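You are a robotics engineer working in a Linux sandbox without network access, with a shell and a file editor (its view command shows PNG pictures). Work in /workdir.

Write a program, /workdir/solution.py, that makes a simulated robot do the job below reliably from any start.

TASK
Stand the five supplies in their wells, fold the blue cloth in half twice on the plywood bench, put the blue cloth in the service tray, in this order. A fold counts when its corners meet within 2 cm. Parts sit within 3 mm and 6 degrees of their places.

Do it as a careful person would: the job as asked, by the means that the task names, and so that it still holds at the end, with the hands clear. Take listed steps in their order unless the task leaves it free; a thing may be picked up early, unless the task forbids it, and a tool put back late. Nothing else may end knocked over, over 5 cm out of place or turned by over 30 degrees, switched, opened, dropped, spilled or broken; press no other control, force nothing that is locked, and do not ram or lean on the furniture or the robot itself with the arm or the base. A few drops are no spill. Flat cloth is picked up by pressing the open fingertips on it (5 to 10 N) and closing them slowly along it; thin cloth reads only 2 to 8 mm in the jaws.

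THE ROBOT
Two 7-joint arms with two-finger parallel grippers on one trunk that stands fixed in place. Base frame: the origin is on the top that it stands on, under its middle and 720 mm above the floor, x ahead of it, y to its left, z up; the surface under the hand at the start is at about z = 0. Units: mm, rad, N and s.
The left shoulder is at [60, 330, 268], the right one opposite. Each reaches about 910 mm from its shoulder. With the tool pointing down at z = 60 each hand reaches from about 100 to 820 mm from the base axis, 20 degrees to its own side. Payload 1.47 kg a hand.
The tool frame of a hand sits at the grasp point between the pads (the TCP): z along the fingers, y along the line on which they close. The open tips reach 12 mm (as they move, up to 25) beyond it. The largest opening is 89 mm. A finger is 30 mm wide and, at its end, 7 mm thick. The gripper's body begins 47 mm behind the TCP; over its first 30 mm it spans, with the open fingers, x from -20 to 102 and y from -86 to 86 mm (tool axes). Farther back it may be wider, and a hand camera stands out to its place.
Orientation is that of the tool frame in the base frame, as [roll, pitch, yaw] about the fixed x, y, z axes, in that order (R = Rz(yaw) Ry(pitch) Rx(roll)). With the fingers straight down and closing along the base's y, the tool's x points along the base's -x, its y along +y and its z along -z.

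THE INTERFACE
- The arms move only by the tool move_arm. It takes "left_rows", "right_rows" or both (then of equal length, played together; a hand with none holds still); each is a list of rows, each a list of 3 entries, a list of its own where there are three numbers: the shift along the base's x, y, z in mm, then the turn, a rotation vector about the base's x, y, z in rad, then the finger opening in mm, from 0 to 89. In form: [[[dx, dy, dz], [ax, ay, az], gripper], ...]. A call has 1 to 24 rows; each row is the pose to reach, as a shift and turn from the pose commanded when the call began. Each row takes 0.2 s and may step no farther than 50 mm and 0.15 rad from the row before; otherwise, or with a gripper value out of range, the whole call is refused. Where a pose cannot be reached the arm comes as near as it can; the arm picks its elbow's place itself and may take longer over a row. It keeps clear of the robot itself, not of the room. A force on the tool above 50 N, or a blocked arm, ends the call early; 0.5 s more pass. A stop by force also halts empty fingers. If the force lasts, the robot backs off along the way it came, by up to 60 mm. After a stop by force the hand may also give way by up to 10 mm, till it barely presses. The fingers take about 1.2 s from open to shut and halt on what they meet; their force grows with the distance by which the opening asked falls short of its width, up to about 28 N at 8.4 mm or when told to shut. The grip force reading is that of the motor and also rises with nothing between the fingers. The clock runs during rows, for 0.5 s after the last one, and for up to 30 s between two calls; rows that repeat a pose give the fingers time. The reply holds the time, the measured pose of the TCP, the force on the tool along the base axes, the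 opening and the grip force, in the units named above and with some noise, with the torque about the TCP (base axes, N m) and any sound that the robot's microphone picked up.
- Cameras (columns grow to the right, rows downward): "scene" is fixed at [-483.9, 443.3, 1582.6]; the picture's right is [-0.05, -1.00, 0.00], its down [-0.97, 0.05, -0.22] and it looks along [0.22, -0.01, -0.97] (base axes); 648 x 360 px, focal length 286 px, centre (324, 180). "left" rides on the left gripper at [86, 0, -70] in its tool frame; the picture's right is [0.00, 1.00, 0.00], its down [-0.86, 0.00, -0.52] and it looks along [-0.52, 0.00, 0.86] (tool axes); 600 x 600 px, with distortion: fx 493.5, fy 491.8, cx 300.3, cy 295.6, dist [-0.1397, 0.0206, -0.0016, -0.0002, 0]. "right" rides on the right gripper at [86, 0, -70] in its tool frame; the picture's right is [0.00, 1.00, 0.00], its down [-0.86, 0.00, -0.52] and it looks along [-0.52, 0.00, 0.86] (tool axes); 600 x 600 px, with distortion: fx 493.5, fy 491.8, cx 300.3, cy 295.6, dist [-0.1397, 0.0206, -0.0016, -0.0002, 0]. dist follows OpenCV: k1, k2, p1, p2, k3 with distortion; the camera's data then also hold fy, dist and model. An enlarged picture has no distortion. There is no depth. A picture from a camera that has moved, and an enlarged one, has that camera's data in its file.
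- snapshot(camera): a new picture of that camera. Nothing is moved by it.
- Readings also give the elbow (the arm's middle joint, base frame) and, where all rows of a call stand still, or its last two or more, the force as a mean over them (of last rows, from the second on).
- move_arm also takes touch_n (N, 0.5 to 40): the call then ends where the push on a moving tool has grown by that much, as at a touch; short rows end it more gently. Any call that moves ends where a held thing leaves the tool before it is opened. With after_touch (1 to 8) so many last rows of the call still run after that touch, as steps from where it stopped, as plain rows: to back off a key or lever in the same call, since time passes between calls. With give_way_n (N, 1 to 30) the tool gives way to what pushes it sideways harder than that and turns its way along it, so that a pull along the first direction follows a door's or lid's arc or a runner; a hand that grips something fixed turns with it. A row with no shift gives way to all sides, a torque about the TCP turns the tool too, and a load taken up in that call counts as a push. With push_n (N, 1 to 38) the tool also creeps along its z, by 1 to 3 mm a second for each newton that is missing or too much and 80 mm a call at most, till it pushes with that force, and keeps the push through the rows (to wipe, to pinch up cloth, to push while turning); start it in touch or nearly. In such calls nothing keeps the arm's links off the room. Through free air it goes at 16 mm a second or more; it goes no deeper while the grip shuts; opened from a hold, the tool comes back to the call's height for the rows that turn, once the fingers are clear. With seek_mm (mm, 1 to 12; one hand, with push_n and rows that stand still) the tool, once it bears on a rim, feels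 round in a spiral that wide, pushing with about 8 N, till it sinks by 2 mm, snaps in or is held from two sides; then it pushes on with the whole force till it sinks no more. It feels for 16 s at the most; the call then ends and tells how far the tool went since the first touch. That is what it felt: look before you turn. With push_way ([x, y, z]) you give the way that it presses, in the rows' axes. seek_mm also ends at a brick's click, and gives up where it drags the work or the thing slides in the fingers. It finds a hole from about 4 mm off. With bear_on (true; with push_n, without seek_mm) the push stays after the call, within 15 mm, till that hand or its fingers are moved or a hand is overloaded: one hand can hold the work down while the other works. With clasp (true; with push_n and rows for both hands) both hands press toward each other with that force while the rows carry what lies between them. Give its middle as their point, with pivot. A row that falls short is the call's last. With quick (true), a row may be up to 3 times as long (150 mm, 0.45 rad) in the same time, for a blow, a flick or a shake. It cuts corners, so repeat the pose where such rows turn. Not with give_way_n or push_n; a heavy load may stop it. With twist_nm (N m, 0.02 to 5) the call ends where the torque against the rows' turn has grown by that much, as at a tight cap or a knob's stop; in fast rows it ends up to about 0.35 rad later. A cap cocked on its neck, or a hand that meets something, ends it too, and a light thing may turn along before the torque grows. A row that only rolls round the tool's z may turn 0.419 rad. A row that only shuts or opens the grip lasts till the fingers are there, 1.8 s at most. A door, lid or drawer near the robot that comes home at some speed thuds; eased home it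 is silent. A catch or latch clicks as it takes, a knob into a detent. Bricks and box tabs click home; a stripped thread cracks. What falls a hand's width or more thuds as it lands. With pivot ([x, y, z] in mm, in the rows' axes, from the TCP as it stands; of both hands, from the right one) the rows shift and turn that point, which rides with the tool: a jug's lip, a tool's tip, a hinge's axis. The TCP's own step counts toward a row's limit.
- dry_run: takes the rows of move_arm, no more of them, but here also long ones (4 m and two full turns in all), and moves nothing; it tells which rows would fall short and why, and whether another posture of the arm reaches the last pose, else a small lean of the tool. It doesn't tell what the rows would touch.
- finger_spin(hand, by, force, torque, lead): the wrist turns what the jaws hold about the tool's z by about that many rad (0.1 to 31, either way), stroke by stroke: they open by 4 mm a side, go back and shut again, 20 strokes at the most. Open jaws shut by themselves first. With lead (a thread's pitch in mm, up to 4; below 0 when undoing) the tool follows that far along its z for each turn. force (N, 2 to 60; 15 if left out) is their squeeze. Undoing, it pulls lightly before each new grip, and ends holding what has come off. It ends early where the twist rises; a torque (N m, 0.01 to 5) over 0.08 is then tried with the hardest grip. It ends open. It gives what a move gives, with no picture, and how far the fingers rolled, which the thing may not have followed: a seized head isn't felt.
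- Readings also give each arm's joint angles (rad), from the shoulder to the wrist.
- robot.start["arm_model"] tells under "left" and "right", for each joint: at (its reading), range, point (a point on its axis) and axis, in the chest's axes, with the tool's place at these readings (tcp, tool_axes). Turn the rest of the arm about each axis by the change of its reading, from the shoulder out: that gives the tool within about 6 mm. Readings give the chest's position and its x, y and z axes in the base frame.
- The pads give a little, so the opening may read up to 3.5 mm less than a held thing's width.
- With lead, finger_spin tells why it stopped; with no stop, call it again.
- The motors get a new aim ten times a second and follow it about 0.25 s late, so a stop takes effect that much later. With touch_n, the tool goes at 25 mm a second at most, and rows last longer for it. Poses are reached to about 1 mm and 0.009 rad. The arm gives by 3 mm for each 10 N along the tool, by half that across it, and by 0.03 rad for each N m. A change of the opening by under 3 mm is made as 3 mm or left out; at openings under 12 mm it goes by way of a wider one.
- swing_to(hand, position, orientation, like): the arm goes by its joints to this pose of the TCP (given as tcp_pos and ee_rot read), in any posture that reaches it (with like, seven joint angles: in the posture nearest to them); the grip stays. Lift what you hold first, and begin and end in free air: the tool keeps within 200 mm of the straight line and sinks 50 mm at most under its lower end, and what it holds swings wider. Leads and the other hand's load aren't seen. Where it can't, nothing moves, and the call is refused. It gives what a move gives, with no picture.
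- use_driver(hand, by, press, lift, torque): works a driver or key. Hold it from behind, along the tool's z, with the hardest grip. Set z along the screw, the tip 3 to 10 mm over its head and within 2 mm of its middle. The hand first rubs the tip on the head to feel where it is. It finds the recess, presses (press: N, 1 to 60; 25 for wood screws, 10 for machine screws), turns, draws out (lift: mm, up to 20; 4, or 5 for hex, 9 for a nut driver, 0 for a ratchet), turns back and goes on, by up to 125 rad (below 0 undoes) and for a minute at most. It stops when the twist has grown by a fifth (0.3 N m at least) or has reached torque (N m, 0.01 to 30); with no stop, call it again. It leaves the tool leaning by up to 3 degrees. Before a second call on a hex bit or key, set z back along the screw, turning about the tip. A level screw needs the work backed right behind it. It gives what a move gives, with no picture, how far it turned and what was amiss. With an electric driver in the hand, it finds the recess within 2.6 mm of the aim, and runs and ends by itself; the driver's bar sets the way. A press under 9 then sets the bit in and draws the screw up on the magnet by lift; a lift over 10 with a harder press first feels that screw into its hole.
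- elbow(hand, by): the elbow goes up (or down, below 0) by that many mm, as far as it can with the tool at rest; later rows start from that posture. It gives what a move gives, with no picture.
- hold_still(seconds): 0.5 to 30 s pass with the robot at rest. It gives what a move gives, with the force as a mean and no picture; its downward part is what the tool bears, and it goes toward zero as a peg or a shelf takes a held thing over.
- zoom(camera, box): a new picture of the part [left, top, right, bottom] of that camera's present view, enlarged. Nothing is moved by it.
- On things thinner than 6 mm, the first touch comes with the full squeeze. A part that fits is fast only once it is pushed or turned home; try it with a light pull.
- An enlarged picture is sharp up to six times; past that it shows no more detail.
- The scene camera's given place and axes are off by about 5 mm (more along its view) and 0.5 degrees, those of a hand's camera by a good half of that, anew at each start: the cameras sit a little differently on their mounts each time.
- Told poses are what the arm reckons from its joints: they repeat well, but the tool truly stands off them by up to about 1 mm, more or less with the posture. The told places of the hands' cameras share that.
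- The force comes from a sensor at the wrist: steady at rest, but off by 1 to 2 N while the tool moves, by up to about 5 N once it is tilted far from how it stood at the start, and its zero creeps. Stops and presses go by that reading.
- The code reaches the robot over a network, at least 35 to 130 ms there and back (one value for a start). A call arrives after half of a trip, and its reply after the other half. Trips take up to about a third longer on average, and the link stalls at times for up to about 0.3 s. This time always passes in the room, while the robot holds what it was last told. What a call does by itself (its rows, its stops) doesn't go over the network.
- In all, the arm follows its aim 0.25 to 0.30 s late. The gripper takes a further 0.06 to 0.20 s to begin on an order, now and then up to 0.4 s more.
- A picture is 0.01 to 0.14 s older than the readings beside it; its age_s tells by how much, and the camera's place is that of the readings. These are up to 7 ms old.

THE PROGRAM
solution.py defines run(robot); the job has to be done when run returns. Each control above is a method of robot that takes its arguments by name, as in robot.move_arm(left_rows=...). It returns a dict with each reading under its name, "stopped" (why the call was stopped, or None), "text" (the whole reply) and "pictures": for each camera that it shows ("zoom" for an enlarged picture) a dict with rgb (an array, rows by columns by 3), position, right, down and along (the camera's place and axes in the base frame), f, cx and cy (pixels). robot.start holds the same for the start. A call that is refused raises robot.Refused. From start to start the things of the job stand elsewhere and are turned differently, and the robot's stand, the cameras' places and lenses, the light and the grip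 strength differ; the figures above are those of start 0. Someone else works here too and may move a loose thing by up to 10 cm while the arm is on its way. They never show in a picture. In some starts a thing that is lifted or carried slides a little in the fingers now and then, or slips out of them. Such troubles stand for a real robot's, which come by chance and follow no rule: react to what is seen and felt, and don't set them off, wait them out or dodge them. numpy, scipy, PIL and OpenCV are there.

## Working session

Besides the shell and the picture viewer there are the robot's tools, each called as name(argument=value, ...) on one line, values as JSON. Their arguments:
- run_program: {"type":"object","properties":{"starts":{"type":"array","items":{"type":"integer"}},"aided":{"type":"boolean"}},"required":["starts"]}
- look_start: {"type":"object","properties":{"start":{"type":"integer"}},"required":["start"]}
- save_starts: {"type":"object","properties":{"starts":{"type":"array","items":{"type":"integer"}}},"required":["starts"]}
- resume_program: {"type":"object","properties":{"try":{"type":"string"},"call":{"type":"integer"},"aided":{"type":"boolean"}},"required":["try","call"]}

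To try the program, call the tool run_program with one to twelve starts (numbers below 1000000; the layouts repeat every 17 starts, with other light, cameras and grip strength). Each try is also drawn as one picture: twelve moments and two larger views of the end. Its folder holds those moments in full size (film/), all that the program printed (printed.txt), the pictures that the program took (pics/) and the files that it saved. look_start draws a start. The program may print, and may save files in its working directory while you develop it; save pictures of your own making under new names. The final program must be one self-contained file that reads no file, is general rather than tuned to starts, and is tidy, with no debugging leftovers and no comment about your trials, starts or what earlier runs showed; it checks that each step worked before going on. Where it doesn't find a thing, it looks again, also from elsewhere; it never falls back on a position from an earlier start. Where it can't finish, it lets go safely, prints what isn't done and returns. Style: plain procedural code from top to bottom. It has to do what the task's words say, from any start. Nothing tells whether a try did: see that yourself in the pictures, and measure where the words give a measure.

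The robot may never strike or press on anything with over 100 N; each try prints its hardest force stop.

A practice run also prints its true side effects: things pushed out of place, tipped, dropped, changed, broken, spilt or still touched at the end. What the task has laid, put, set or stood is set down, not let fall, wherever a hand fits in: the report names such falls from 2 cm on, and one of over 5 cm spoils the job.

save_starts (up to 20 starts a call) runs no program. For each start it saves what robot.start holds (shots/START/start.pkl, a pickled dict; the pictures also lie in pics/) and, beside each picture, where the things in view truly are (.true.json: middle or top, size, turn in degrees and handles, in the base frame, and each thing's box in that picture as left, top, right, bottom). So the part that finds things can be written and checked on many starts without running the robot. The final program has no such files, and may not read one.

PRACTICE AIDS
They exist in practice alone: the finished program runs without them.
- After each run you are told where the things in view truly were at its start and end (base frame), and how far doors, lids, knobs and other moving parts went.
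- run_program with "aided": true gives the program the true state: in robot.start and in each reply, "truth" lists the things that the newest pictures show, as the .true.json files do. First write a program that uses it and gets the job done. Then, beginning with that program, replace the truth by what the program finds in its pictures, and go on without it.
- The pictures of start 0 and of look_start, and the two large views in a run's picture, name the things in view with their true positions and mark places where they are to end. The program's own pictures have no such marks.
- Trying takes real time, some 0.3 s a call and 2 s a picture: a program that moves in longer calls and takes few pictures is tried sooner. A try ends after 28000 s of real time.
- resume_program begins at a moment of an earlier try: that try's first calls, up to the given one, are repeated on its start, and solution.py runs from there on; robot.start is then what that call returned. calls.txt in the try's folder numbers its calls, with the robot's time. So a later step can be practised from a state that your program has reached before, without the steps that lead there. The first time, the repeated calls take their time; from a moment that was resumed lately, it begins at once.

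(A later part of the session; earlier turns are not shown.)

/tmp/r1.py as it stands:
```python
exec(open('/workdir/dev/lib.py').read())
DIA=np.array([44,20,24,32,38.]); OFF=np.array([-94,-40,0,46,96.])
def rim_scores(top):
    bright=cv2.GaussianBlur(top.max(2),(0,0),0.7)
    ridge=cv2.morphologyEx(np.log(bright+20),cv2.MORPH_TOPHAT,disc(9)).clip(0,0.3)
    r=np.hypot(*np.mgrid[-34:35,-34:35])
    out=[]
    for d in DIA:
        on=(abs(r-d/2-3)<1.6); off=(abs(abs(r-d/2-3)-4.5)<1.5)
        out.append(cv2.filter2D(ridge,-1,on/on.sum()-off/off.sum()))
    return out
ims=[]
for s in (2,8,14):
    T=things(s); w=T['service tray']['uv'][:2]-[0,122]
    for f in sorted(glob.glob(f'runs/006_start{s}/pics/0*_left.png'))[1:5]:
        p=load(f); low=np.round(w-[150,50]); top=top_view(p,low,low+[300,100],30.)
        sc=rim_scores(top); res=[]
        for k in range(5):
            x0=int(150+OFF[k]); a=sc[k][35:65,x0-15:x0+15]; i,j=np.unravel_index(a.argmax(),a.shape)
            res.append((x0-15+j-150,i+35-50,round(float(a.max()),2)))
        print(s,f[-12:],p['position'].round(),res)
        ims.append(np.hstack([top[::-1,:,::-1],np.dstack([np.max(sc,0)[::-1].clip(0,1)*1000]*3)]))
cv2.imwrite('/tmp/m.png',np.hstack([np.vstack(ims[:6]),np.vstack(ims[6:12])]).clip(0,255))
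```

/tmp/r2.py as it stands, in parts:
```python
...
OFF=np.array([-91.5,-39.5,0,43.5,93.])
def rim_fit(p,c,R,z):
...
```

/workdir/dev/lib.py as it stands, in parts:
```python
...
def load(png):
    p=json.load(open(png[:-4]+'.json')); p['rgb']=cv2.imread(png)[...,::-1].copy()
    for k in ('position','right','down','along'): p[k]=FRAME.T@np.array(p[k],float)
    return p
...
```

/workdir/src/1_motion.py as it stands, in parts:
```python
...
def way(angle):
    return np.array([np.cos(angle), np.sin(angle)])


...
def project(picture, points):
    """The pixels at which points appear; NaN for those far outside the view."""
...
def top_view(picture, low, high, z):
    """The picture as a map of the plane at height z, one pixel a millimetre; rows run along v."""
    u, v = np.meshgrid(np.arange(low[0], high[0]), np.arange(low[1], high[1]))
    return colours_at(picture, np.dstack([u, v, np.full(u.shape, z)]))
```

run_program(starts=[0,1,2,3,4,5,7,8,11], aided=true)

```text
start 0: the program ran to its end; ended at 69 s after 71 calls; force stops 0; side effects: none; picture: runs/028_start0/film.png
truly, at the start (base frame, mm): contact spray can middle [162.0, -55.0, 62.0], turned 104.0 degrees; flux bottle middle [249.0, 13.0, 47.0], turned -58.0 degrees; solder tube middle [131.0, 18.0, 47.0], turned -116.0 degrees; paste jar middle [175.0, 136.0, 36.0], turned -151.0 degrees; blue cloth middle [616.0, -557.0, 20.0], its own corners [[680.0, -662.0, 4.0], [686.0, -559.0, 2.0], [576.0, -476.0, 1.0], [577.0, -641.0, 5.0]], 24% lying open; plywood bench top [134.0, -219.0, 0.0], turned 135.0 degrees; service tray top [370.0, -153.0, 4.0], turned 135.0 degrees; service tray middle [346.0, -177.0, 15.0], turned 135.0 degrees; supplies mat middle [203.0, 25.0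, 6.0], turned 136.0 degrees
truly, at the end (base frame, mm): contact spray can middle [162.0, -55.0, 62.0], turned 104.0 degrees; flux bottle middle [249.0, 13.0, 47.0], turned -58.0 degrees; solder tube middle [131.0, 18.0, 47.0], turned -116.0 degrees; glue tube middle [242.0, 77.0, 42.0], turned 148.0 degrees; blue cloth middle [616.0, -557.0, 20.0], its own corners [[680.0, -662.0, 4.0], [686.0, -559.0, 2.0], [576.0, -476.0, 1.0], [577.0, -641.0, 5.0]], 24% lying open; plywood bench top [134.0, -219.0, 0.0], turned 135.0 degrees; service tray top [370.0, -153.0, 4.0], turned 135.0 degrees; supplies mat middle [203.0, 25.0, 6.0], turned 136.0 degrees
done 69.0

start 1: the program ran to its end; ended at 69 s after 71 calls; force stops 0; side effects: none; picture: runs/028_start1/film.png
truly, at the start (base frame, mm): contact spray can middle [99.0, 173.0, 62.0], turned 23.0 degrees; flux bottle middle [139.0, 110.0, 47.0], turned 151.0 degrees; glue tube middle [10.0, 170.0, 10.0], turned 43.0 degrees; paste jar middle [194.0, 144.0, 36.0], turned -33.0 degrees; blue cloth middle [483.0, -496.0, 21.0], its own corners [[532.0, -598.0, 8.0], [554.0, -506.0, 1.0], [461.0, -427.0, 1.0], [420.0, -587.0, 9.0]], 22% lying open; plywood bench top [64.0, -148.0, 0.0], turned 135.0 degrees; service tray top [300.0, -82.0, 4.0], turned 135.0 degrees; service tray middle [276.0, -106.0, 15.0], turned 135.0 degrees; supplies mat middle [134.0, 106.0, 6.0], turned 135.0 degrees
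truly, at the end (base frame, mm): contact spray can middle [99.0, 173.0, 62.0], turned 23.0 degrees; flux bottle middle [139.0, 110.0, 47.0], turned 151.0 degrees; solder tube middle [165.0, 4.0, 47.0], turned 27.0 degrees; glue tube middle [10.0, 170.0, 10.0], turned 43.0 degrees; paste jar middle [194.0, 144.0, 36.0], turned -33.0 degrees; blue cloth middle [483.0, -496.0, 21.0], its own corners [[532.0, -598.0, 8.0], [554.0, -506.0, 1.0], [461.0, -427.0, 1.0], [420.0, -587.0, 9.0]], 22% lying open; plywood bench top [64.0, -148.0, 0.0], turned 135.0 degrees; service tray top [300.0, -82.0, 4.0], turned 135.0 degrees; service tray middle [276.0, -106.0, 15.0], turned 135.0 degrees; supplies mat middle [134.0, 106.0, 6.0], turned 135.0 degrees
done 68.8

start 2: the program ran to its end; ended at 67 s after 69 calls; force stops 0; side effects: pressed on wallx- with the arm or base; picture: runs/028_start2/film.png
truly, at the start (base frame, mm): contact spray can middle [147.0, -28.0, 62.0], turned -109.0 degrees; flux bottle middle [65.0, 171.0, 16.0], turned 45.0 degrees; solder tube middle [249.0, 184.0, 12.0], turned -36.0 degrees; glue tube middle [120.0, 214.0, 10.0], turned 40.0 degrees; paste jar middle [124.0, 49.0, 36.0], turned 52.0 degrees; blue cloth middle [532.0, -486.0, 24.0], its own corners [[607.0, -559.0, 3.0], [600.0, -480.0, 1.0], [505.0, -403.0, 2.0], [486.0, -577.0, 1.0]], 19% lying open; plywood bench top [99.0, -184.0, 0.0], turned 135.0 degrees; service tray top [335.0, -117.0, 4.0], turned 135.0 degrees; service tray middle [311.0, -141.0, 15.0], turned 135.0 degrees; supplies mat middle [170.0, 71.0, 6.0], turned 135.0 degrees
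truly, at the end (base frame, mm): contact spray can middle [147.0, -28.0, 62.0], turned -109.0 degrees; flux bottle middle [65.0, 171.0, 16.0], turned 45.0 degrees; solder tube middle [249.0, 184.0, 12.0], turned -36.0 degrees; glue tube middle [120.0, 214.0, 10.0], turned 40.0 degrees; paste jar middle [124.0, 49.0, 36.0], turned 52.0 degrees; blue cloth middle [532.0, -486.0, 24.0], its own corners [[607.0, -559.0, 3.0], [600.0, -480.0, 1.0], [505.0, -403.0, 2.0], [486.0, -577.0, 1.0]], 19% lying open; plywood bench top [99.0, -184.0, 0.0], turned 135.0 degrees; service tray top [335.0, -117.0, 4.0], turned 135.0 degrees; supplies mat middle [170.0, 71.0, 6.0], turned 135.0 degrees; service tray middle [311.0, -141.0, 15.0], turned 135.0 degrees
done 66.5

start 3: the program ran to its end; ended at 66 s after 70 calls; force stops 0; side effects: none; picture: runs/028_start3/film.png
truly, at the start (base frame, mm): contact spray can middle [182.0, -20.0, 62.0], turned 41.0 degrees; flux bottle middle [325.0, 113.0, 16.0], turned 134.0 degrees; paste jar middle [181.0, 157.0, 36.0], turned 10.0 degrees; blue cloth middle [650.0, -525.0, 22.0], its own corners [[656.0, -648.0, 17.0], [724.0, -587.0, 17.0], [642.0, -451.0, 2.0], [537.0, -532.0, 1.0]], 21% lying open; plywood bench top [134.0, -219.0, 0.0], turned 135.0 degrees; service tray top [370.0, -153.0, 4.0], turned 135.0 degrees; service tray middle [346.0, -177.0, 15.0], turned 135.0 degrees; supplies mat middle [184.0, 44.0, 6.0], turned 134.0 degrees
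truly, at the end (base frame, mm): contact spray can middle [182.0, -20.0, 62.0], turned 41.0 degrees; flux bottle middle [325.0, 113.0, 16.0], turned 134.0 degrees; solder tube middle [167.0, 37.0, 47.0], turned -2.0 degrees; glue tube middle [190.0, 77.0, 42.0], turned 97.0 degrees; paste jar middle [181.0, 157.0, 36.0], turned 10.0 degrees; blue cloth middle [650.0, -525.0, 22.0], its own corners [[656.0, -648.0, 17.0], [724.0, -587.0, 17.0], [642.0, -451.0, 2.0], [537.0, -532.0, 1.0]], 21% lying open; plywood bench top [134.0, -219.0, 0.0], turned 135.0 degrees; service tray top [370.0, -153.0, 4.0], turned 135.0 degrees; supplies mat middle [184.0, 44.0, 6.0], turned 134.0 degrees
done 65.9

start 4: the program ran to its end; ended at 62 s after 70 calls; force stops 0; side effects: none; picture: runs/028_start4/film.png
truly, at the start (base frame, mm): contact spray can middle [235.0, 30.0, 62.0], turned 41.0 degrees; flux bottle middle [128.0, -6.0, 47.0], turned 164.0 degrees; solder tube middle [314.0, 61.0, 47.0], turned -116.0 degrees; glue tube middle [131.0, -85.0, 10.0], turned 129.0 degrees; blue cloth middle [640.0, -556.0, 21.0], its own corners [[640.0, -674.0, 1.0], [713.0, -604.0, 1.0], [637.0, -485.0, 1.0], [590.0, -624.0, 6.0]], 21% lying open; plywood bench top [134.0, -219.0, 0.0], turned 135.0 degrees; service tray top [370.0, -153.0, 4.0], turned 135.0 degrees; service tray middle [346.0, -177.0, 15.0], turned 135.0 degrees; supplies mat middle [176.0, 69.0, 6.0], turned 131.0 degrees
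truly, at the end (base frame, mm): contact spray can middle [235.0, 30.0, 62.0], turned 41.0 degrees; flux bottle middle [128.0, -6.0, 47.0], turned 164.0 degrees; solder tube middle [314.0, 61.0, 47.0], turned -116.0 degrees; glue tube middle [131.0, -85.0, 10.0], turned 129.0 degrees; paste jar middle [188.0, 87.0, 36.0], turned 138.0 degrees; blue cloth middle [640.0, -556.0, 21.0], its own corners [[640.0, -674.0, 1.0], [713.0, -604.0, 1.0], [637.0, -485.0, 1.0], [590.0, -624.0, 6.0]], 21% lying open; plywood bench top [134.0, -219.0, 0.0], turned 135.0 degrees; service tray top [370.0, -153.0, 4.0], turned 135.0 degrees; supplies mat middle [176.0, 69.0, 6.0], turned 131.0 degrees
done 61.6

start 5: the program ran to its end; ended at 67 s after 68 calls; force stops 0; side effects: none; picture: runs/028_start5/film.png
truly, at the start (base frame, mm): contact spray can middle [87.0, -57.0, 19.0], turned 140.0 degrees; flux bottle middle [132.0, 176.0, 47.0], turned 153.0 degrees; paste jar middle [249.0, 142.0, 36.0], turned -78.0 degrees; blue cloth middle [589.0, -484.0, 22.0], its own corners [[658.0, -576.0, 10.0], [662.0, -492.0, 1.0], [576.0, -359.0, 2.0], [535.0, -576.0, 1.0]], 23% lying open; plywood bench top [99.0, -184.0, 0.0], turned 135.0 degrees; service tray top [335.0, -117.0, 4.0], turned 135.0 degrees; service tray middle [311.0, -141.0, 15.0], turned 135.0 degrees; supplies mat middle [183.0, 85.0, 6.0], turned 141.0 degrees
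truly, at the end (base frame, mm): contact spray can middle [87.0, -57.0, 19.0], turned 140.0 degrees; flux bottle middle [132.0, 176.0, 47.0], turned 153.0 degrees; solder tube middle [138.0, 104.0, 47.0], turned 10.0 degrees; glue tube middle [192.0, 38.0, 42.0], turned -47.0 degrees; paste jar middle [249.0, 142.0, 36.0], turned -78.0 degrees; blue cloth middle [589.0, -484.0, 22.0], its own corners [[658.0, -576.0, 10.0], [662.0, -492.0, 1.0], [576.0, -359.0, 2.0], [535.0, -576.0, 1.0]], 23% lying open; plywood bench top [99.0, -184.0, 0.0], turned 135.0 degrees; service tray top [335.0, -117.0, 4.0], turned 135.0 degrees; supplies mat middle [183.0, 85.0, 6.0], turned 141.0 degrees; service tray middle [311.0, -141.0, 15.0], turned 135.0 degrees
done 66.5

start 7: the program ran to its end; ended at 62 s after 68 calls; force stops 0; side effects: none; picture: runs/028_start7/film.png
truly, at the start (base frame, mm): contact spray can middle [141.0, -39.0, 62.0], turned -34.0 degrees; flux bottle middle [105.0, 116.0, 47.0], turned -11.0 degrees; solder tube middle [122.0, 40.0, 47.0], turned 132.0 degrees; glue tube middle [243.0, 185.0, 10.0], turned -52.0 degrees; paste jar middle [233.0, 48.0, 36.0], turned 19.0 degrees; blue cloth middle [528.0, -497.0, 20.0], its own corners [[628.0, -580.0, 9.0], [605.0, -502.0, 1.0], [489.0, -401.0, 1.0], [509.0, -562.0, 26.0]], 24% lying open; plywood bench top [99.0, -184.0, 0.0], turned 135.0 degrees; service tray top [335.0, -117.0, 4.0], turned 135.0 degrees; service tray middle [311.0, -141.0, 15.0], turned 135.0 degrees; supplies mat middle [163.0, 76.0, 6.0], turned 132.0 degrees
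truly, at the end (base frame, mm): contact spray can middle [141.0, -39.0, 62.0], turned -34.0 degrees; flux bottle middle [105.0, 116.0, 47.0], turned -11.0 degrees; solder tube middle [122.0, 40.0, 47.0], turned 132.0 degrees; glue tube middle [243.0, 185.0, 10.0], turned -52.0 degrees; paste jar middle [233.0, 48.0, 36.0], turned 19.0 degrees; blue cloth middle [528.0, -497.0, 20.0], its own corners [[628.0, -580.0, 9.0], [605.0, -502.0, 1.0], [489.0, -401.0, 1.0], [509.0, -562.0, 26.0]], 24% lying open; plywood bench top [99.0, -184.0, 0.0], turned 135.0 degrees; service tray top [335.0, -117.0, 4.0], turned 135.0 degrees; supplies mat middle [163.0, 76.0, 6.0], turned 132.0 degrees; service tray middle [311.0, -141.0, 15.0], turned 135.0 degrees
done 62.2

start 8: the program ran to its end; ended at 70 s after 71 calls; force stops 0; side effects: none; picture: runs/028_start8/film.png
truly, at the start (base frame, mm): contact spray can middle [76.0, 152.0, 19.0], turned -132.0 degrees; flux bottle middle [118.0, 45.0, 47.0], turned 135.0 degrees; solder tube middle [151.0, -103.0, 12.0], turned 139.0 degrees; glue tube middle [312.0, 3.0, 42.0], turned -110.0 degrees; paste jar middle [273.0, 175.0, 22.0], turned -47.0 degrees; blue cloth middle [590.0, -598.0, 21.0], its own corners [[658.0, -687.0, 8.0], [667.0, -590.0, 1.0], [561.0, -501.0, 1.0], [540.0, -690.0, 1.0]], 20% lying open; plywood bench top [134.0, -219.0, 0.0], turned 135.0 degrees; service tray top [370.0, -153.0, 4.0], turned 135.0 degrees; service tray middle [346.0, -177.0, 15.0], turned 135.0 degrees; supplies mat middle [205.0, 35.0, 6.0], turned 135.0 degrees
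truly, at the end (base frame, mm): contact spray can middle [76.0, 152.0, 19.0], turned -132.0 degrees; flux bottle middle [118.0, 45.0, 47.0], turned 135.0 degrees; solder tube middle [151.0, -103.0, 12.0], turned 139.0 degrees; glue tube middle [312.0, 3.0, 42.0], turned -110.0 degrees; paste jar middle [273.0, 175.0, 22.0], turned -47.0 degrees; blue cloth middle [590.0, -598.0, 21.0], its own corners [[658.0, -687.0, 8.0], [667.0, -590.0, 1.0], [561.0, -501.0, 1.0], [540.0, -690.0, 1.0]], 20% lying open; plywood bench top [134.0, -219.0, 0.0], turned 135.0 degrees; service tray top [370.0, -153.0, 4.0], turned 135.0 degrees; supplies mat middle [205.0, 35.0, 6.0], turned 135.0 degrees
done 70.2

start 11: the program ran to its end; ended at 61 s after 69 calls; force stops 0; side effects: none; picture: runs/028_start11/film.png
truly, at the start (base frame, mm): contact spray can middle [71.0, -66.0, 19.0], turned -42.0 degrees; paste jar middle [223.0, 145.0, 36.0], turned 16.0 degrees; blue cloth middle [559.0, -481.0, 20.0], its own corners [[606.0, -585.0, 5.0], [625.0, -489.0, 1.0], [538.0, -397.0, 1.0], [461.0, -554.0, 1.0]], 21% lying open; plywood bench top [99.0, -184.0, 0.0], turned 135.0 degrees; service tray top [335.0, -117.0, 4.0], turned 135.0 degrees; service tray middle [311.0, -141.0, 15.0], turned 135.0 degrees; supplies mat middle [145.0, 99.0, 6.0], turned 138.0 degrees
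truly, at the end (base frame, mm): contact spray can middle [71.0, -66.0, 19.0], turned -42.0 degrees; flux bottle middle [118.0, 129.0, 47.0], turned -110.0 degrees; glue tube middle [190.0, 49.0, 42.0], turned -32.0 degrees; paste jar middle [223.0, 145.0, 36.0], turned 16.0 degrees; blue cloth middle [559.0, -481.0, 20.0], its own corners [[606.0, -585.0, 5.0], [625.0, -489.0, 1.0], [538.0, -397.0, 1.0], [461.0, -554.0, 1.0]], 21% lying open; plywood bench top [99.0, -184.0, 0.0], turned 135.0 degrees; service tray top [335.0, -117.0, 4.0], turned 135.0 degrees; supplies mat middle [145.0, 99.0, 6.0], turned 138.0 degrees; service tray middle [311.0, -141.0, 15.0], turned 135.0 degrees
done 61.3
```

run_program(starts=[12,14,15,16], aided=true)

```text
start 12: the program ran to its end; ended at 68 s after 71 calls; force stops 0; side effects: none; picture: runs/029_start12/film.png
truly, at the start (base frame, mm): contact spray can middle [378.0, 98.0, 19.0], turned 134.0 degrees; solder tube middle [273.0, -32.0, 47.0], turned 105.0 degrees; paste jar middle [191.0, 27.0, 36.0], turned -174.0 degrees; blue cloth middle [538.0, -599.0, 20.0], its own corners [[578.0, -715.0, 1.0], [611.0, -613.0, 1.0], [508.0, -500.0, 1.0], [458.0, -667.0, 22.0]], 24% lying open; service tray top [370.0, -153.0, 4.0], turned 135.0 degrees; service tray middle [346.0, -177.0, 15.0], turned 135.0 degrees; supplies mat middle [211.0, 40.0, 6.0], turned 134.0 degrees
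truly, at the end (base frame, mm): contact spray can middle [378.0, 98.0, 19.0], turned 134.0 degrees; solder tube middle [273.0, -32.0, 47.0], turned 105.0 degrees; glue tube middle [242.0, 71.0, 42.0], turned 175.0 degrees; paste jar middle [191.0, 27.0, 36.0], turned -174.0 degrees; blue cloth middle [538.0, -599.0, 20.0], its own corners [[578.0, -715.0, 1.0], [611.0, -613.0, 1.0], [508.0, -500.0, 1.0], [458.0, -667.0, 22.0]], 24% lying open; plywood bench top [134.0, -219.0, 0.0], turned 135.0 degrees; service tray top [370.0, -153.0, 4.0], turned 135.0 degrees; supplies mat middle [211.0, 40.0, 6.0], turned 134.0 degrees
done 68.0

start 14: the program ran to its end; ended at 70 s after 68 calls; force stops 0; side effects: none; picture: runs/029_start14/film.png
truly, at the start (base frame, mm): contact spray can middle [157.0, 104.0, 62.0], turned -57.0 degrees; flux bottle middle [98.0, 209.0, 16.0], turned 49.0 degrees; solder tube middle [200.0, 25.0, 47.0], turned -42.0 degrees; glue tube middle [56.0, 154.0, 10.0], turned -132.0 degrees; paste jar middle [220.0, 148.0, 36.0], turned 100.0 degrees; blue cloth middle [617.0, -517.0, 19.0], its own corners [[632.0, -637.0, 8.0], [692.0, -576.0, 1.0], [607.0, -435.0, 1.0], [550.0, -588.0, 10.0]], 22% lying open; plywood bench top [99.0, -184.0, 0.0], turned 135.0 degrees; service tray top [335.0, -117.0, 4.0], turned 135.0 degrees; service tray middle [311.0, -141.0, 15.0], turned 135.0 degrees; supplies mat middle [169.0, 67.0, 6.0], turned 139.0 degrees
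truly, at the end (base frame, mm): contact spray can middle [157.0, 104.0, 62.0], turned -57.0 degrees; flux bottle middle [98.0, 209.0, 16.0], turned 49.0 degrees; solder tube middle [200.0, 25.0, 47.0], turned -42.0 degrees; glue tube middle [56.0, 154.0, 10.0], turned -132.0 degrees; paste jar middle [220.0, 148.0, 36.0], turned 100.0 degrees; blue cloth middle [617.0, -517.0, 19.0], its own corners [[632.0, -637.0, 8.0], [692.0, -576.0, 1.0], [607.0, -435.0, 1.0], [550.0, -588.0, 10.0]], 22% lying open; plywood bench top [99.0, -184.0, 0.0], turned 135.0 degrees; service tray top [335.0, -117.0, 4.0], turned 135.0 degrees; supplies mat middle [169.0, 67.0, 6.0], turned 139.0 degrees; service tray middle [311.0, -141.0, 15.0], turned 135.0 degrees
done 69.6

start 15: the program ran to its end; ended at 64 s after 68 calls; force stops 0; side effects: none; picture: runs/029_start15/film.png
truly, at the start (base frame, mm): contact spray can middle [216.0, 65.0, 62.0], turned -113.0 degrees; flux bottle middle [114.0, 159.0, 47.0], turned 14.0 degrees; solder tube middle [125.0, 67.0, 47.0], turned 105.0 degrees; glue tube middle [171.0, 123.0, 42.0], turned 141.0 degrees; paste jar middle [237.0, 149.0, 36.0], turned 62.0 degrees; blue cloth middle [558.0, -431.0, 22.0], its own corners [[617.0, -528.0, 10.0], [620.0, -424.0, 1.0], [548.0, -343.0, 1.0], [523.0, -533.0, 2.0]], 20% lying open; plywood bench top [134.0, -149.0, 0.0], turned 135.0 degrees; service tray top [371.0, -82.0, 4.0], turned 135.0 degrees; service tray middle [346.0, -106.0, 15.0], turned 135.0 degrees; supplies mat middle [197.0, 119.0, 6.0], turned 135.0 degrees
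truly, at the end (base frame, mm): contact spray can middle [216.0, 65.0, 62.0], turned -113.0 degrees; flux bottle middle [114.0, 159.0, 47.0], turned 14.0 degrees; solder tube middle [125.0, 67.0, 47.0], turned 105.0 degrees; glue tube middle [171.0, 123.0, 42.0], turned 141.0 degrees; paste jar middle [237.0, 149.0, 36.0], turned 62.0 degrees; blue cloth middle [558.0, -431.0, 22.0], its own corners [[617.0, -528.0, 10.0], [620.0, -424.0, 1.0], [548.0, -343.0, 1.0], [523.0, -533.0, 2.0]], 20% lying open; plywood bench top [134.0, -149.0, 0.0], turned 135.0 degrees; service tray top [371.0, -82.0, 4.0], turned 135.0 degrees; service tray middle [346.0, -106.0, 15.0], turned 135.0 degrees; supplies mat middle [197.0, 119.0, 6.0], turned 135.0 degrees
done 63.6

start 16: the program ran to its end; ended at 63 s after 69 calls; force stops 0; side effects: none; picture: runs/029_start16/film.png
truly, at the start (base frame, mm): contact spray can middle [105.0, 81.0, 62.0], turned 27.0 degrees; flux bottle middle [42.0, 166.0, 16.0], turned -135.0 degrees; solder tube middle [160.0, 126.0, 47.0], turned -121.0 degrees; glue tube middle [288.0, 50.0, 42.0], turned 33.0 degrees; paste jar middle [122.0, -2.0, 36.0], turned 180.0 degrees; blue cloth middle [528.0, -562.0, 21.0], its own corners [[617.0, -645.0, 7.0], [604.0, -563.0, 1.0], [470.0, -484.0, 1.0], [511.0, -646.0, 1.0]], 21% lying open; service tray top [335.0, -117.0, 4.0], turned 135.0 degrees; service tray middle [311.0, -141.0, 15.0], turned 135.0 degrees; supplies mat middle [170.0, 71.0, 6.0], turned 135.0 degrees
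truly, at the end (base frame, mm): contact spray can middle [105.0, 81.0, 62.0], turned 27.0 degrees; flux bottle middle [42.0, 166.0, 16.0], turned -135.0 degrees; solder tube middle [160.0, 126.0, 47.0], turned -121.0 degrees; glue tube middle [288.0, 50.0, 42.0], turned 33.0 degrees; paste jar middle [122.0, -2.0, 36.0], turned 180.0 degrees; blue cloth middle [528.0, -562.0, 21.0], its own corners [[617.0, -645.0, 7.0], [604.0, -563.0, 1.0], [470.0, -484.0, 1.0], [511.0, -646.0, 1.0]], 21% lying open; plywood bench top [99.0, -184.0, 0.0], turned 135.0 degrees; service tray top [335.0, -117.0, 4.0], turned 135.0 degrees; supplies mat middle [170.0, 71.0, 6.0], turned 135.0 degrees; service tray middle [311.0, -141.0, 15.0], turned 135.0 degrees
done 62.5
```

```bash
cd /workdir; ls -ld --time-style=full-iso runs/028* runs/029* | cut -c30-
```

```text
 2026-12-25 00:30:17.216567186 +0000 runs/028_start0
 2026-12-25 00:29:48.144566124 +0000 runs/028_start1
 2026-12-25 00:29:41.420565878 +0000 runs/028_start11
 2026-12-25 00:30:18.460567232 +0000 runs/028_start2
 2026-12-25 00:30:19.000567251 +0000 runs/028_start3
 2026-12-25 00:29:39.692565815 +0000 runs/028_start4
 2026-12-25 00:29:45.276566019 +0000 runs/028_start5
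 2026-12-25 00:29:43.800565965 +0000 runs/028_start7
 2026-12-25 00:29:47.616566104 +0000 runs/028_start8
 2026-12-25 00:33:00.240573145 +0000 runs/029_start12
 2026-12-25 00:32:56.972573025 +0000 runs/029_start14
 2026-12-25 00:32:52.432572859 +0000 runs/029_start15
 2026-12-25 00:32:49.828572764 +0000 runs/029_start16
```

```bash
cd /workdir && cut -c1-200 runs/028_start2/log.txt; grep -h ">>\|refused" runs/02[89]*/log.txt | cut -c1-110 | sed 's/[0-9]\+/N/g' | sort | uniq -c | sort -rn | head -20
```

```text
   4.1 swing r [ 720.  -230.   329.9] l[0. 0.] y180 F[-0.5  0.1 -0.1] w88.8 q[-0.9, -0.1, 0.1, 1.9, 0.0, 1.4, -0.1]
   8.4 swing l [162.5 139.9 455.3] l[31.  0.] y180 F[-0.1 -0.4  0.1] w88.8 q[1.7, -0.7, -0.2, 2.1, -0.5, 1.3, 0.7]
  11.6 swing l [ 51.  212.5 377.3] l[ 24. -19.] y151 F[-0.1 -0.3  0. ] w88.8 q[-0.3, -1.3, 0.3, 2.5, 0.9, 1.9, -1.2]
  13.6 swing l [ 70.3 170.  329.5] l[-0. -0.] y180 F[-0.3 -0.   0.1] w88.8 q[-0.0, -1.0, 0.7, 2.3, 0.6, 1.7, -0.3]
  15.5  l [ 69.6 170.1 330.2] l[-0. -0.] y90 F[-0.1 -0.1  0. ] w88.8 q[0.4, -0.8, 0.5, 2.3, 0.3, 1.6, -1.6]
  17.0  l [123.9  84.  180.2] l[-0. -0.] y149 F[ 0.1 -0.4  0.1] w88.8 q[0.1, -0.7, 1.1, 2.4, 0.7, 1.2, -0.6]
  18.4  l [-45.  139.  180.2] l[ 0. -0.] y137 F[-0.1 -0.1  0.2] w88.8 q[0.7, -1.3, 0.7, 2.9, 0.7, 1.5, -0.7]
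  19.9  l [ 45.5 305.9 179.4] l[-0. -0.] y187 F[-0.2 -0.4  0. ] w88.8 q[0.0, -1.0, 0.6, 2.8, 0.5, 1.3, -0.4]
  21.2  l [ -0.5 215.6 180.6] l[0. 0.] y162 F[-0.1 -0.1  0.1] w88.8 q[0.4, -1.2, 0.6, 2.9, 0.6, 1.4, -0.6]
  22.3  l [ 53.1 121.3 180. ] l[-0. -0.] y148 F[-0.3 -0.3  0.2] w88.8 q[0.4, -0.9, 0.9, 2.7, 0.7, 1.3, -0.6]
  24.2  l [199.5 149.8 259.3] l[0. 0.] y180 F[-0.4 -0.2  0.1] w88.8 q[-0.2, -0.6, 1.1, 2.2, 0.5, 1.3, -0.1]
  28.2 swing l [319.3  -1.1 229.8] l[-0. -0.] y22 F[-0.3 -0.1  0.2] w88.8 q[1.2, 0.4, 0.1, 1.5, -0.0, 1.2, -2.3]
  29.1  l [319.4  -1.1 230.7] l[ 0. -0.] y29 F[-0.1 -0.1  0.1] w88.8 q[1.2, 0.4, 0.0, 1.5, -0.0, 1.2, -2.1]
    >> left hand out of reach, approached as far as the arm can: row 1 (row 1: the arm would meet the other arm; short by 0.0 mm and 0.227 rad)
  30.1  l [319.9  -1.8 230.3] l[ 0. -0.] y29 F[-0.1 -0.1  0.1] w88.8 q[1.2, 0.4, 0.0, 1.5, -0.0, 1.2, -2.1]
    >> left hand out of reach, approached as far as the arm can: row 1 (row 1: the arm would meet the other arm; short by 0.0 mm and 0.367 rad)
  31.0  l [319.9  -1.8 230.4] l[ 0. -0.] y29 F[-0.1 -0.1  0. ] w88.8 q[1.2, 0.4, 0.0, 1.5, -0.0, 1.2, -2.1]
    >> left hand out of reach, approached as far as the arm can: row 1 (row 1: the arm would meet the other arm; short by 0.0 mm and 0.367 rad)
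  31.9  l [319.9  -1.8 230.3] l[ 0. -0.] y29 F[-0.1 -0.1  0.2] w88.8 q[1.2, 0.4, 0.0, 1.5, -0.0, 1.2, -2.1]
    >> left hand out of reach, approached as far as the arm can: row 1 (row 1: the arm would meet the other arm; short by 8.0 mm and 0.349 rad)
  32.9  l [319.9  -1.8 230.3] l[ 0. -0.] y29 F[-0.2 -0.2  0.1] w88.8 q[1.2, 0.4, 0.0, 1.5, -0.0, 1.2, -2.1]
    >> left hand out of reach, approached as far as the arm can: row 1 (row 1: the arm would meet the other arm; short by 13.0 mm and 0.332 rad)
  33.9  l [319.9  -1.8 230.4] l[ 0. -0.] y29 F[-0.1 -0.1  0.1] w88.8 q[1.2, 0.4, 0.0, 1.5, -0.0, 1.2, -2.1]
    >> left hand out of reach, approached as far as the arm can: row 1 (row 1: the arm would meet the other arm; short by 45.0 mm and 0.367 rad)
  34.8  l [319.9  -1.8 230.3] l[ 0. -0.] y29 F[-0.3 -0.1  0.2] w88.8 q[1.2, 0.4, 0.0, 1.5, -0.0, 1.2, -2.1]
    >> left hand out of reach, approached as far as the arm can: row 1 (row 1: the arm would meet the other arm; short by 50.0 mm and 0.367 rad)
  35.9  l [319.9  -1.8 230.3] l[ 0. -0.] y29 F[-0.4 -0.1  0. ] w88.8 q[1.2, 0.4, 0.0, 1.5, -0.0, 1.2, -2.1]
    >> left hand out of reach, approached as far as the arm can: row 1 (row 1: the arm would meet the other arm; short by 10.0 mm and 0.367 rad)
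  40.7 swing l [286.7  65.3 454.2] l[ 28. -20.] y153 F[-0.1 -0.4  0.2] w88.8 q[0.7, -0.3, 0.4, 1.9, 0.3, 1.0, -0.3]
  42.8 swing l [199.8 379.9 329.8] l[20. -0.] y180 F[-0.4 -0.4  0.3] w88.8 q[-0.4, -0.7, 0.7, 2.3, 0.7, 1.2, -0.8]
  44.2  l [200.2 379.9 330.1] l[20.  0.] y180 F[-0.1 -0.2  0.2] w40.5 q[-0.4, -0.7, 0.7, 2.3, 0.6, 1.2, -0.8]
swing refused [319.6  -1.8 230.    0.    0.    2.2  89. ] it found no way there; nothing moved
  46.1  r [319.6  -2.5 229.4] l[ 0. -0.] y127 F[-0.9  0.2 -0.5] w88.8 q[-0.5, -1.4, 0.6, 2.7, 0.6, 1.7, 1.5]
  47.9  r [319.8  -1.4 230.2] l[-0. -1.] y212 F[-0.4 -0.1  0. ] w88.8 q[-0.0, -1.2, 0.4, 2.8, 0.4, 1.5, 0.3]
  49.8  r [319.2  -1.7 230.6] l[-0. -0.] y302 F[-0.4 -0.3 -0.4] w88.8 q[0.4, -1.1, 0.1, 2.8, 0.1, 1.4, -0.9]
  51.5  r [319.6  -2.1 229.5] l[-0.  0.] y387 F[-0.6  0.1 -0.2] w88.8 q[0.9, -1.1, -0.2, 2.8, -0.2, 1.4, -2.0]
  53.0  r [320.   -2.3 140. ] l[-0. -0.] y357 F[-0.3  0.3 -0.1] w88.8 q[0.7, -1.0, -0.2, 3.0, -0.2, 1.1, -1.6]
  55.0  r [319.   -1.1 139.9] l[0. 0.] y267 F[-0.6 -0.1 -0.8] w88.8 q[0.4, -1.0, 0.2, 3.0, 0.2, 1.1, -0.3]
  56.9  r [320.1  -1.8 140.7] l[-0. -0.] y177 F[-0.3  0.1 -0.1] w88.8 q[0.1, -1.1, 0.5, 3.0, 0.5, 1.3, 1.0]
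  58.3  r [319.7  -2.3 329.4] l[-0.  0.] y177 F[-0.3 -0.  -0.5] w88.8 q[-0.1, -1.1, 0.3, 2.5, 0.3, 1.7, 1.0]
  60.2  r [319.8  -1.9 330.1] l[0. 0.] y305 F[-0.5 -0.1 -0.2] w88.8 q[0.7, -1.0, -0.1, 2.5, -0.1, 1.7, -0.7]
  61.4  r [319.6  -1.8 330.4] l[-0. -0.] y347 F[-0.4  0.1 -0.3] w88.8 q[1.0, -1.0, -0.2, 2.5, -0.2, 1.7, -1.3]
  66.5 swing r [314.8  26.2 434.2] l[ 5. 19.] y273 F[-0.4 -0.4 -0.5] w88.8 q[0.9, -1.1, -0.1, 2.3, -0.2, 1.6, -0.0]
    >> the right upper arm leant on something, up to 152 N
    >> hardest press of base, trunk or arm so far: 152 N
    >> stopped (right hand): the arm was blocked (upper arm on something outside); the commanded pose is now the measured one
    105     >> left hand out of reach, approached as far as the arm can: row N (row N: the arm would meet the other ar
     10 swing refused [N.N  -N.N N.    N.    N.    N.N  N. ] it found no way there; nothing moved
      8     >> the right upper arm leant on something, up to N N
      7     >> hardest press of base, trunk or arm so far: N N
      5 swing refused [N.N  -N.N N.    N.    N.    N.   N. ] it found no way there; nothing moved
      5     >> stopped (right hand): the arm was blocked (upper arm on something outside); the commanded pose is now t
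      3     >> stopped (right hand): the arm was blocked; the commanded pose is now the measured one
```

View /workdir/runs/028_start2/film.png

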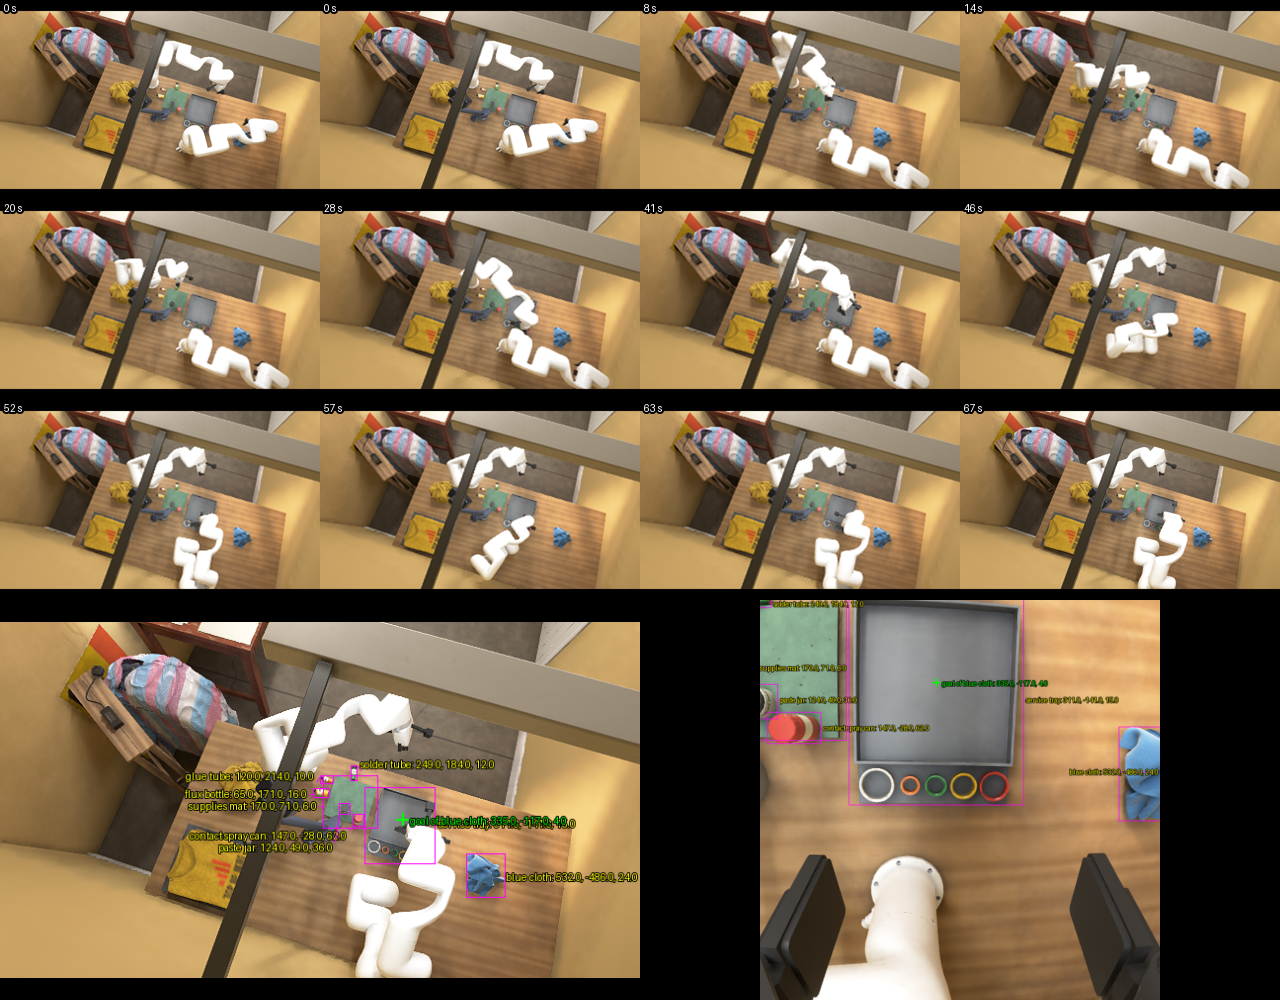

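```bash
cd /workdir && grep -h "right_elbow" runs/028_start2/calls.txt | tail -2 | cut -c1-200; tail -3 runs/028_start2/calls.txt | cut -c1-300; cat > /tmp/r4.py <<'EOF'
exec(open('/tmp/r2.py').read().split('obs=[]')[0])
def corrected(p,x):
    R=np.array([p['right'],p['down'],p['along']]).T
    R2=R@Rot.from_rotvec(x[3:]).as_matrix()
    return dict(p,position=p['position']+R@x[:3],right=R2[:,0],down=R2[:,1],along=R2[:,2])
out={}
for d in sorted(glob.glob('runs/02[89]_start*')):
    obs=[]
    for f in sorted(glob.glob(d+'/K*_cal.pkl')):
        k=pickle.load(open(f,'rb')); p=k['picture']; w=k['tray']-[0,122]
        low=np.round(w-[150,50]); top=top_view(p,low,low+[300,100],26.)
        sc=rim_scores(top); o=[]
        for i5 in range(5):
            x0=int(150+OFF[i5]); a=sc[i5][35:65,x0-15:x0+15]; i,j=np.unravel_index(a.argmax(),a.shape)
            if a.max()<0.15: continue
            c,R,q=rim_fit(p,low+[x0-15+j,i+35],DIA[i5]/2+5,26.)
            if q>0.85: o.append((i5,project(p,[*c,26.])))
        obs.append((k['hand'],k['pose'],{a:b for a,b in p.items() if a!='rgb'},o))
    out[d]=(w,obs); print(d,[len(o[3]) for o in obs])
pickle.dump(out,open('/tmp/obs.pkl','wb'))
EOF
python3 /tmp/r4.py; cat > /tmp/r5.py <<'EOF'
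exec(open('/tmp/r4.py').read().split('out={}')[0])
out=pickle.load(open('/tmp/obs.pkl','rb'))
for d,(w,obs) in out.items():
    obs=[o for o in obs if o[0]=='right'][:9]
    def res(x):
        P=np.array([[*(w+x[6:8]+way(x[8])*(o)),x[9]] for o in (-x[10],x[11],x[12],x[13],x[10])])
        r=[(project(corrected(p,x[:6]),P[k])-px)/0.5 for h,ps,p,o in obs for k,px in o]
        return np.r_[np.ravel(r),x[:6]/[3,3,4,.006,.006,.006]]
    f=least_squares(res,np.r_[np.zeros(9),26,92,-39,0,44],x_scale='jac')
    print(d[-7:],f.x[:3],f.x[3:6]*57.3,'row',f.x[6:8],round(f.x[8]*57.3,2),'z',round(f.x[9],1),f.x[10:],'rms',round(np.std(f.fun[:-6])*0.5,2))
print(np.sqrt(np.diag(np.linalg.inv(f.jac.T@f.jac))))
EOF
python3 /tmp/r5.py
```

```text
66 63.2 s snapshot
67 66.5 s swing_to
68 66.6 s snapshot
runs/028_start0 [4, 4, 4, 4, 4, 4, 4, 4, 5, 5, 5, 5, 4, 5, 4, 4, 5, 4, 4, 4, 4, 5]
runs/028_start1 [4, 5, 5, 5, 5, 5, 5, 5, 5, 5, 5, 4, 5, 5, 4, 4, 5, 4, 4, 4, 3, 5]
runs/028_start11 [4, 4, 4, 4, 4, 4, 4, 4, 4, 4, 4, 5, 4, 5, 4, 4, 5, 4, 4, 4, 4, 4]
runs/028_start2 [4, 4, 4, 4, 4, 4, 4, 4, 4, 4, 5, 5, 4, 5, 4, 4, 5, 4, 4, 4, 4, 5]
runs/028_start3 [4, 4, 4, 4, 4, 4, 4, 4, 4, 4, 5, 5, 4, 5, 4, 4, 5, 4, 4, 4, 4, 5]
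runs/028_start4 [4, 4, 4, 4, 4, 4, 4, 4, 4, 4, 4, 5, 4, 5, 4, 4, 5, 4, 4, 4, 4, 4]
runs/028_start5 [4, 4, 4, 4, 4, 4, 4, 4, 4, 4, 5, 5, 4, 5, 4, 4, 4, 4, 4, 4, 4, 4]
runs/028_start7 [4, 4, 4, 4, 4, 4, 4, 4, 4, 4, 5, 5, 4, 5, 4, 4, 5, 4, 4, 4, 4, 5]
runs/028_start8 [4, 4, 4, 5, 5, 4, 5, 5, 5, 5, 4, 5, 4, 5, 4, 4, 5, 4, 4, 4, 4, 4]
runs/029_start12 [4, 4, 4, 4, 4, 4, 4, 4, 5, 5, 5, 5, 4, 5, 4, 4, 5, 4, 4, 4, 4, 5]
runs/029_start14 [4, 4, 4, 4, 4, 4, 4, 4, 4, 4, 5, 5, 4, 5, 4, 4, 5, 4, 4, 3, 3, 5]
runs/029_start15 [4, 5, 5, 5, 5, 5, 5, 5, 5, 5, 4, 4, 4, 5, 4, 4, 5, 4, 4, 4, 4, 4]
runs/029_start16 [5, 5, 5, 5, 5, 5, 5, 5, 5, 5, 4, 4, 4, 5, 4, 4, 5, 4, 4, 4, 4, 4]
_start0 [-1.42  0.86  1.34] [-0.08 -0.08  0.06] row [2.16 0.43] 0.28 z 21.0 [ 92.99 -41.06  -1.05  42.99] rms 0.16
_start1 [1.82 1.41 0.5 ] [ 0.08  0.02 -0.03] row [ 1.65 -0.71] 0.23 z 26.4 [ 92.97 -40.96  -0.95  43.06] rms 0.22
start11 [ 2.29 -6.04  2.63] [-0.    0.16  0.05] row [ 1.62 -0.44] -0.09 z 15.8 [ 92.95 -40.94  -0.88  43.18] rms 0.38
_start2 [ 1.15 -3.22 -1.41] [0.12 0.03 0.12] row [ 2.95 -0.95] 0.51 z 19.0 [ 92.82 -40.9   -0.97  42.97] rms 0.25
_start3 [-2.27  2.58  1.11] [-0.05  0.21  0.16] row [2.48 0.4 ] 0.09 z 26.1 [ 92.91 -41.01  -1.04  42.92] rms 0.21
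_start4 [ 2.79 -1.24 -0.38] [-0.21 -0.21 -0.02] row [4.61 0.43] 0.11 z 19.6 [ 92.68 -40.86  -0.99  42.85] rms 0.37
_start5 [-4.51 -0.19 -2.91] [ 0.18 -0.17 -0.04] row [4.05 0.71] -0.26 z 21.9 [ 92.88 -40.92  -0.97  42.98] rms 0.16
_start7 [-1.21  2.1   2.41] [-0.47 -0.01 -0.01] row [2.29 0.49] -0.17 z 29.4 [ 92.9  -40.86  -0.88  43.08] rms 0.3
_start8 [-1.18 -9.53 19.31] [ 0.24 -0.04  0.11] row [ 3.65 -0.3 ] -0.08 z 4.5 [ 93.24 -40.87  -0.67  43.57] rms 1.17
start12 [0.68 0.86 0.36] [-0.08  0.06 -0.03] row [ 3.23 -0.04] 0.28 z 27.4 [ 92.96 -40.85  -0.88  43.08] rms 0.18
start14 [-3.05  3.58 -1.37] [ 0.12 -0.09  0.02] row [ 3.87 -0.69] 0.09 z 31.5 [ 92.91 -40.97  -0.98  43.  ] rms 0.32
start15 [ 2.02 -0.25 -0.5 ] [-0.22  0.1  -0.03] row [2.32 1.08] 0.03 z 27.6 [ 92.84 -40.89  -0.96  42.98] rms 0.29
start16 [ 2.87  0.23 -1.25] [-0.27  0.03 -0.03] row [ 4.03 -0.43] -0.04 z 26.6 [ 93.03 -40.98  -0.95  43.09] rms 0.16
[0.54 1.85 3.   0.   0.   0.01 0.09 0.05 0.01 3.52 0.32 0.18 0.13 0.19]
```

```bash
cd /workdir && cat > /tmp/r6.py <<'EOF'
exec(open('/tmp/r4.py').read().split('out={}')[0])
out=pickle.load(open('/tmp/obs.pkl','rb'))
OFF=np.array([-91.5,-39.5,.5,44.5,94.5])
for d,(w,obs) in out.items():
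    obs=[o for o in obs if o[0]=='right'][:9]
    def res(x):
        P=np.array([[*(w+x[6:8]+way(x[8])*(o)),26] for o in OFF])
        r=[(project(corrected(p,x[:6]),P[k])-px)/0.5 for h,ps,p,o in obs for k,px in o]
        return np.r_[np.ravel(r),x[:6]/[3,3,4,.006,.006,.006]]
    x=least_squares(res,np.zeros(9),x_scale='jac').x
    ks=[pickle.load(open(f,'rb')) for f in sorted(glob.glob(d+'/K*_cal.pkl'))]; ks=[k for k in ks if k['hand']=='right'][:9]
    # height of the front face of the back wall's top, by agreement of the views
    best=[]
    for v0,v1,zs in ((30,42,np.arange(22,38,.25)),(-42,-30,np.arange(-6,10,.25))):
        sc=[]
        for z in zs:
            pr=[]
            for k in ks:
                t=top_view(corrected(k['picture'],x[:6]),w+x[6:8]+[-25,v0],w+x[6:8]+[25,v1+.01],z).sum(2)
                g=abs(np.diff(np.median(t,1))); pr.append(g/(np.linalg.norm(g)+1e-6))
            sc.append(np.linalg.norm(np.mean(pr,0)))
        best+=[zs[np.argmax(sc)],round(max(sc),2)]
    print(d[-7:],x[:3],x[3:6]*57.3,x[6:8],np.array(best))
EOF
python3 /tmp/r6.py; python3 - <<'EOF'
import pickle,glob,cv2,numpy as np
ims=[]
for s,d in ((2,'028'),(8,'028'),(11,'028')):
    fs=sorted(glob.glob(f'/workdir/runs/{d}_start{s}/K*over.pkl'))
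    ims.append(np.hstack([cv2.resize(pickle.load(open(f,'rb'))['picture']['rgb'][...,::-1],(390,390),interpolation=cv2.INTER_AREA) for f in fs]))
cv2.imwrite('/tmp/m.png',np.vstack(ims))
EOF
```

```text
_start0 [-1.39  3.41 -2.95] [-0.09 -0.08  0.06] [0.62 0.43] [32.    0.93  7.75  0.91]
_start1 [1.81 1.19 0.82] [ 0.08  0.02 -0.03] [ 0.19 -0.72] [31.75  0.94  7.25  0.89]
start11 [ 2.23 -0.73 -6.11] [0.   0.16 0.06] [ 0.19 -0.46] [31.25  0.91  5.    0.83]
_start2 [ 1.16  0.28 -7.83] [0.08 0.03 0.11] [ 1.5  -0.96] [31.75  0.95  4.75  0.9 ]
_start3 [-2.27  2.49  1.01] [-0.06  0.21  0.16] [0.95 0.4 ] [31.75  0.92  7.    0.88]
_start4 [ 2.77  1.89 -6.62] [-0.28 -0.2  -0.03] [3.12 0.44] [31.25  0.94  5.5   0.9 ]
_start5 [-4.54  1.87 -6.7 ] [ 0.16 -0.17 -0.04] [2.58 0.72] [31.5   0.91  7.75  0.88]
_start7 [-1.21  0.31  5.1 ] [-0.48 -0.01 -0.01] [0.88 0.49] [32.    0.93  4.5   0.89]
_start8 [-1.08  1.62  1.69] [ 0.28 -0.07  0.19] [ 2.4  -0.19] [28.75  0.75  4.75  0.87]
start12 [0.68 0.13 1.43] [-0.09  0.06 -0.03] [ 1.81 -0.05] [31.75  0.93  5.25  0.91]
start14 [-3.09  0.75  3.11] [ 0.11 -0.08  0.01] [ 2.38 -0.68] [31.5   0.92  5.5   0.88]
start15 [ 2.03 -1.13  0.49] [-0.24  0.1  -0.03] [0.86 1.08] [31.5   0.83  5.    0.85]
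start16 [ 2.87 -0.06 -0.63] [-0.26  0.03 -0.03] [ 2.57 -0.43] [31.75  0.9   7.    0.87]
```

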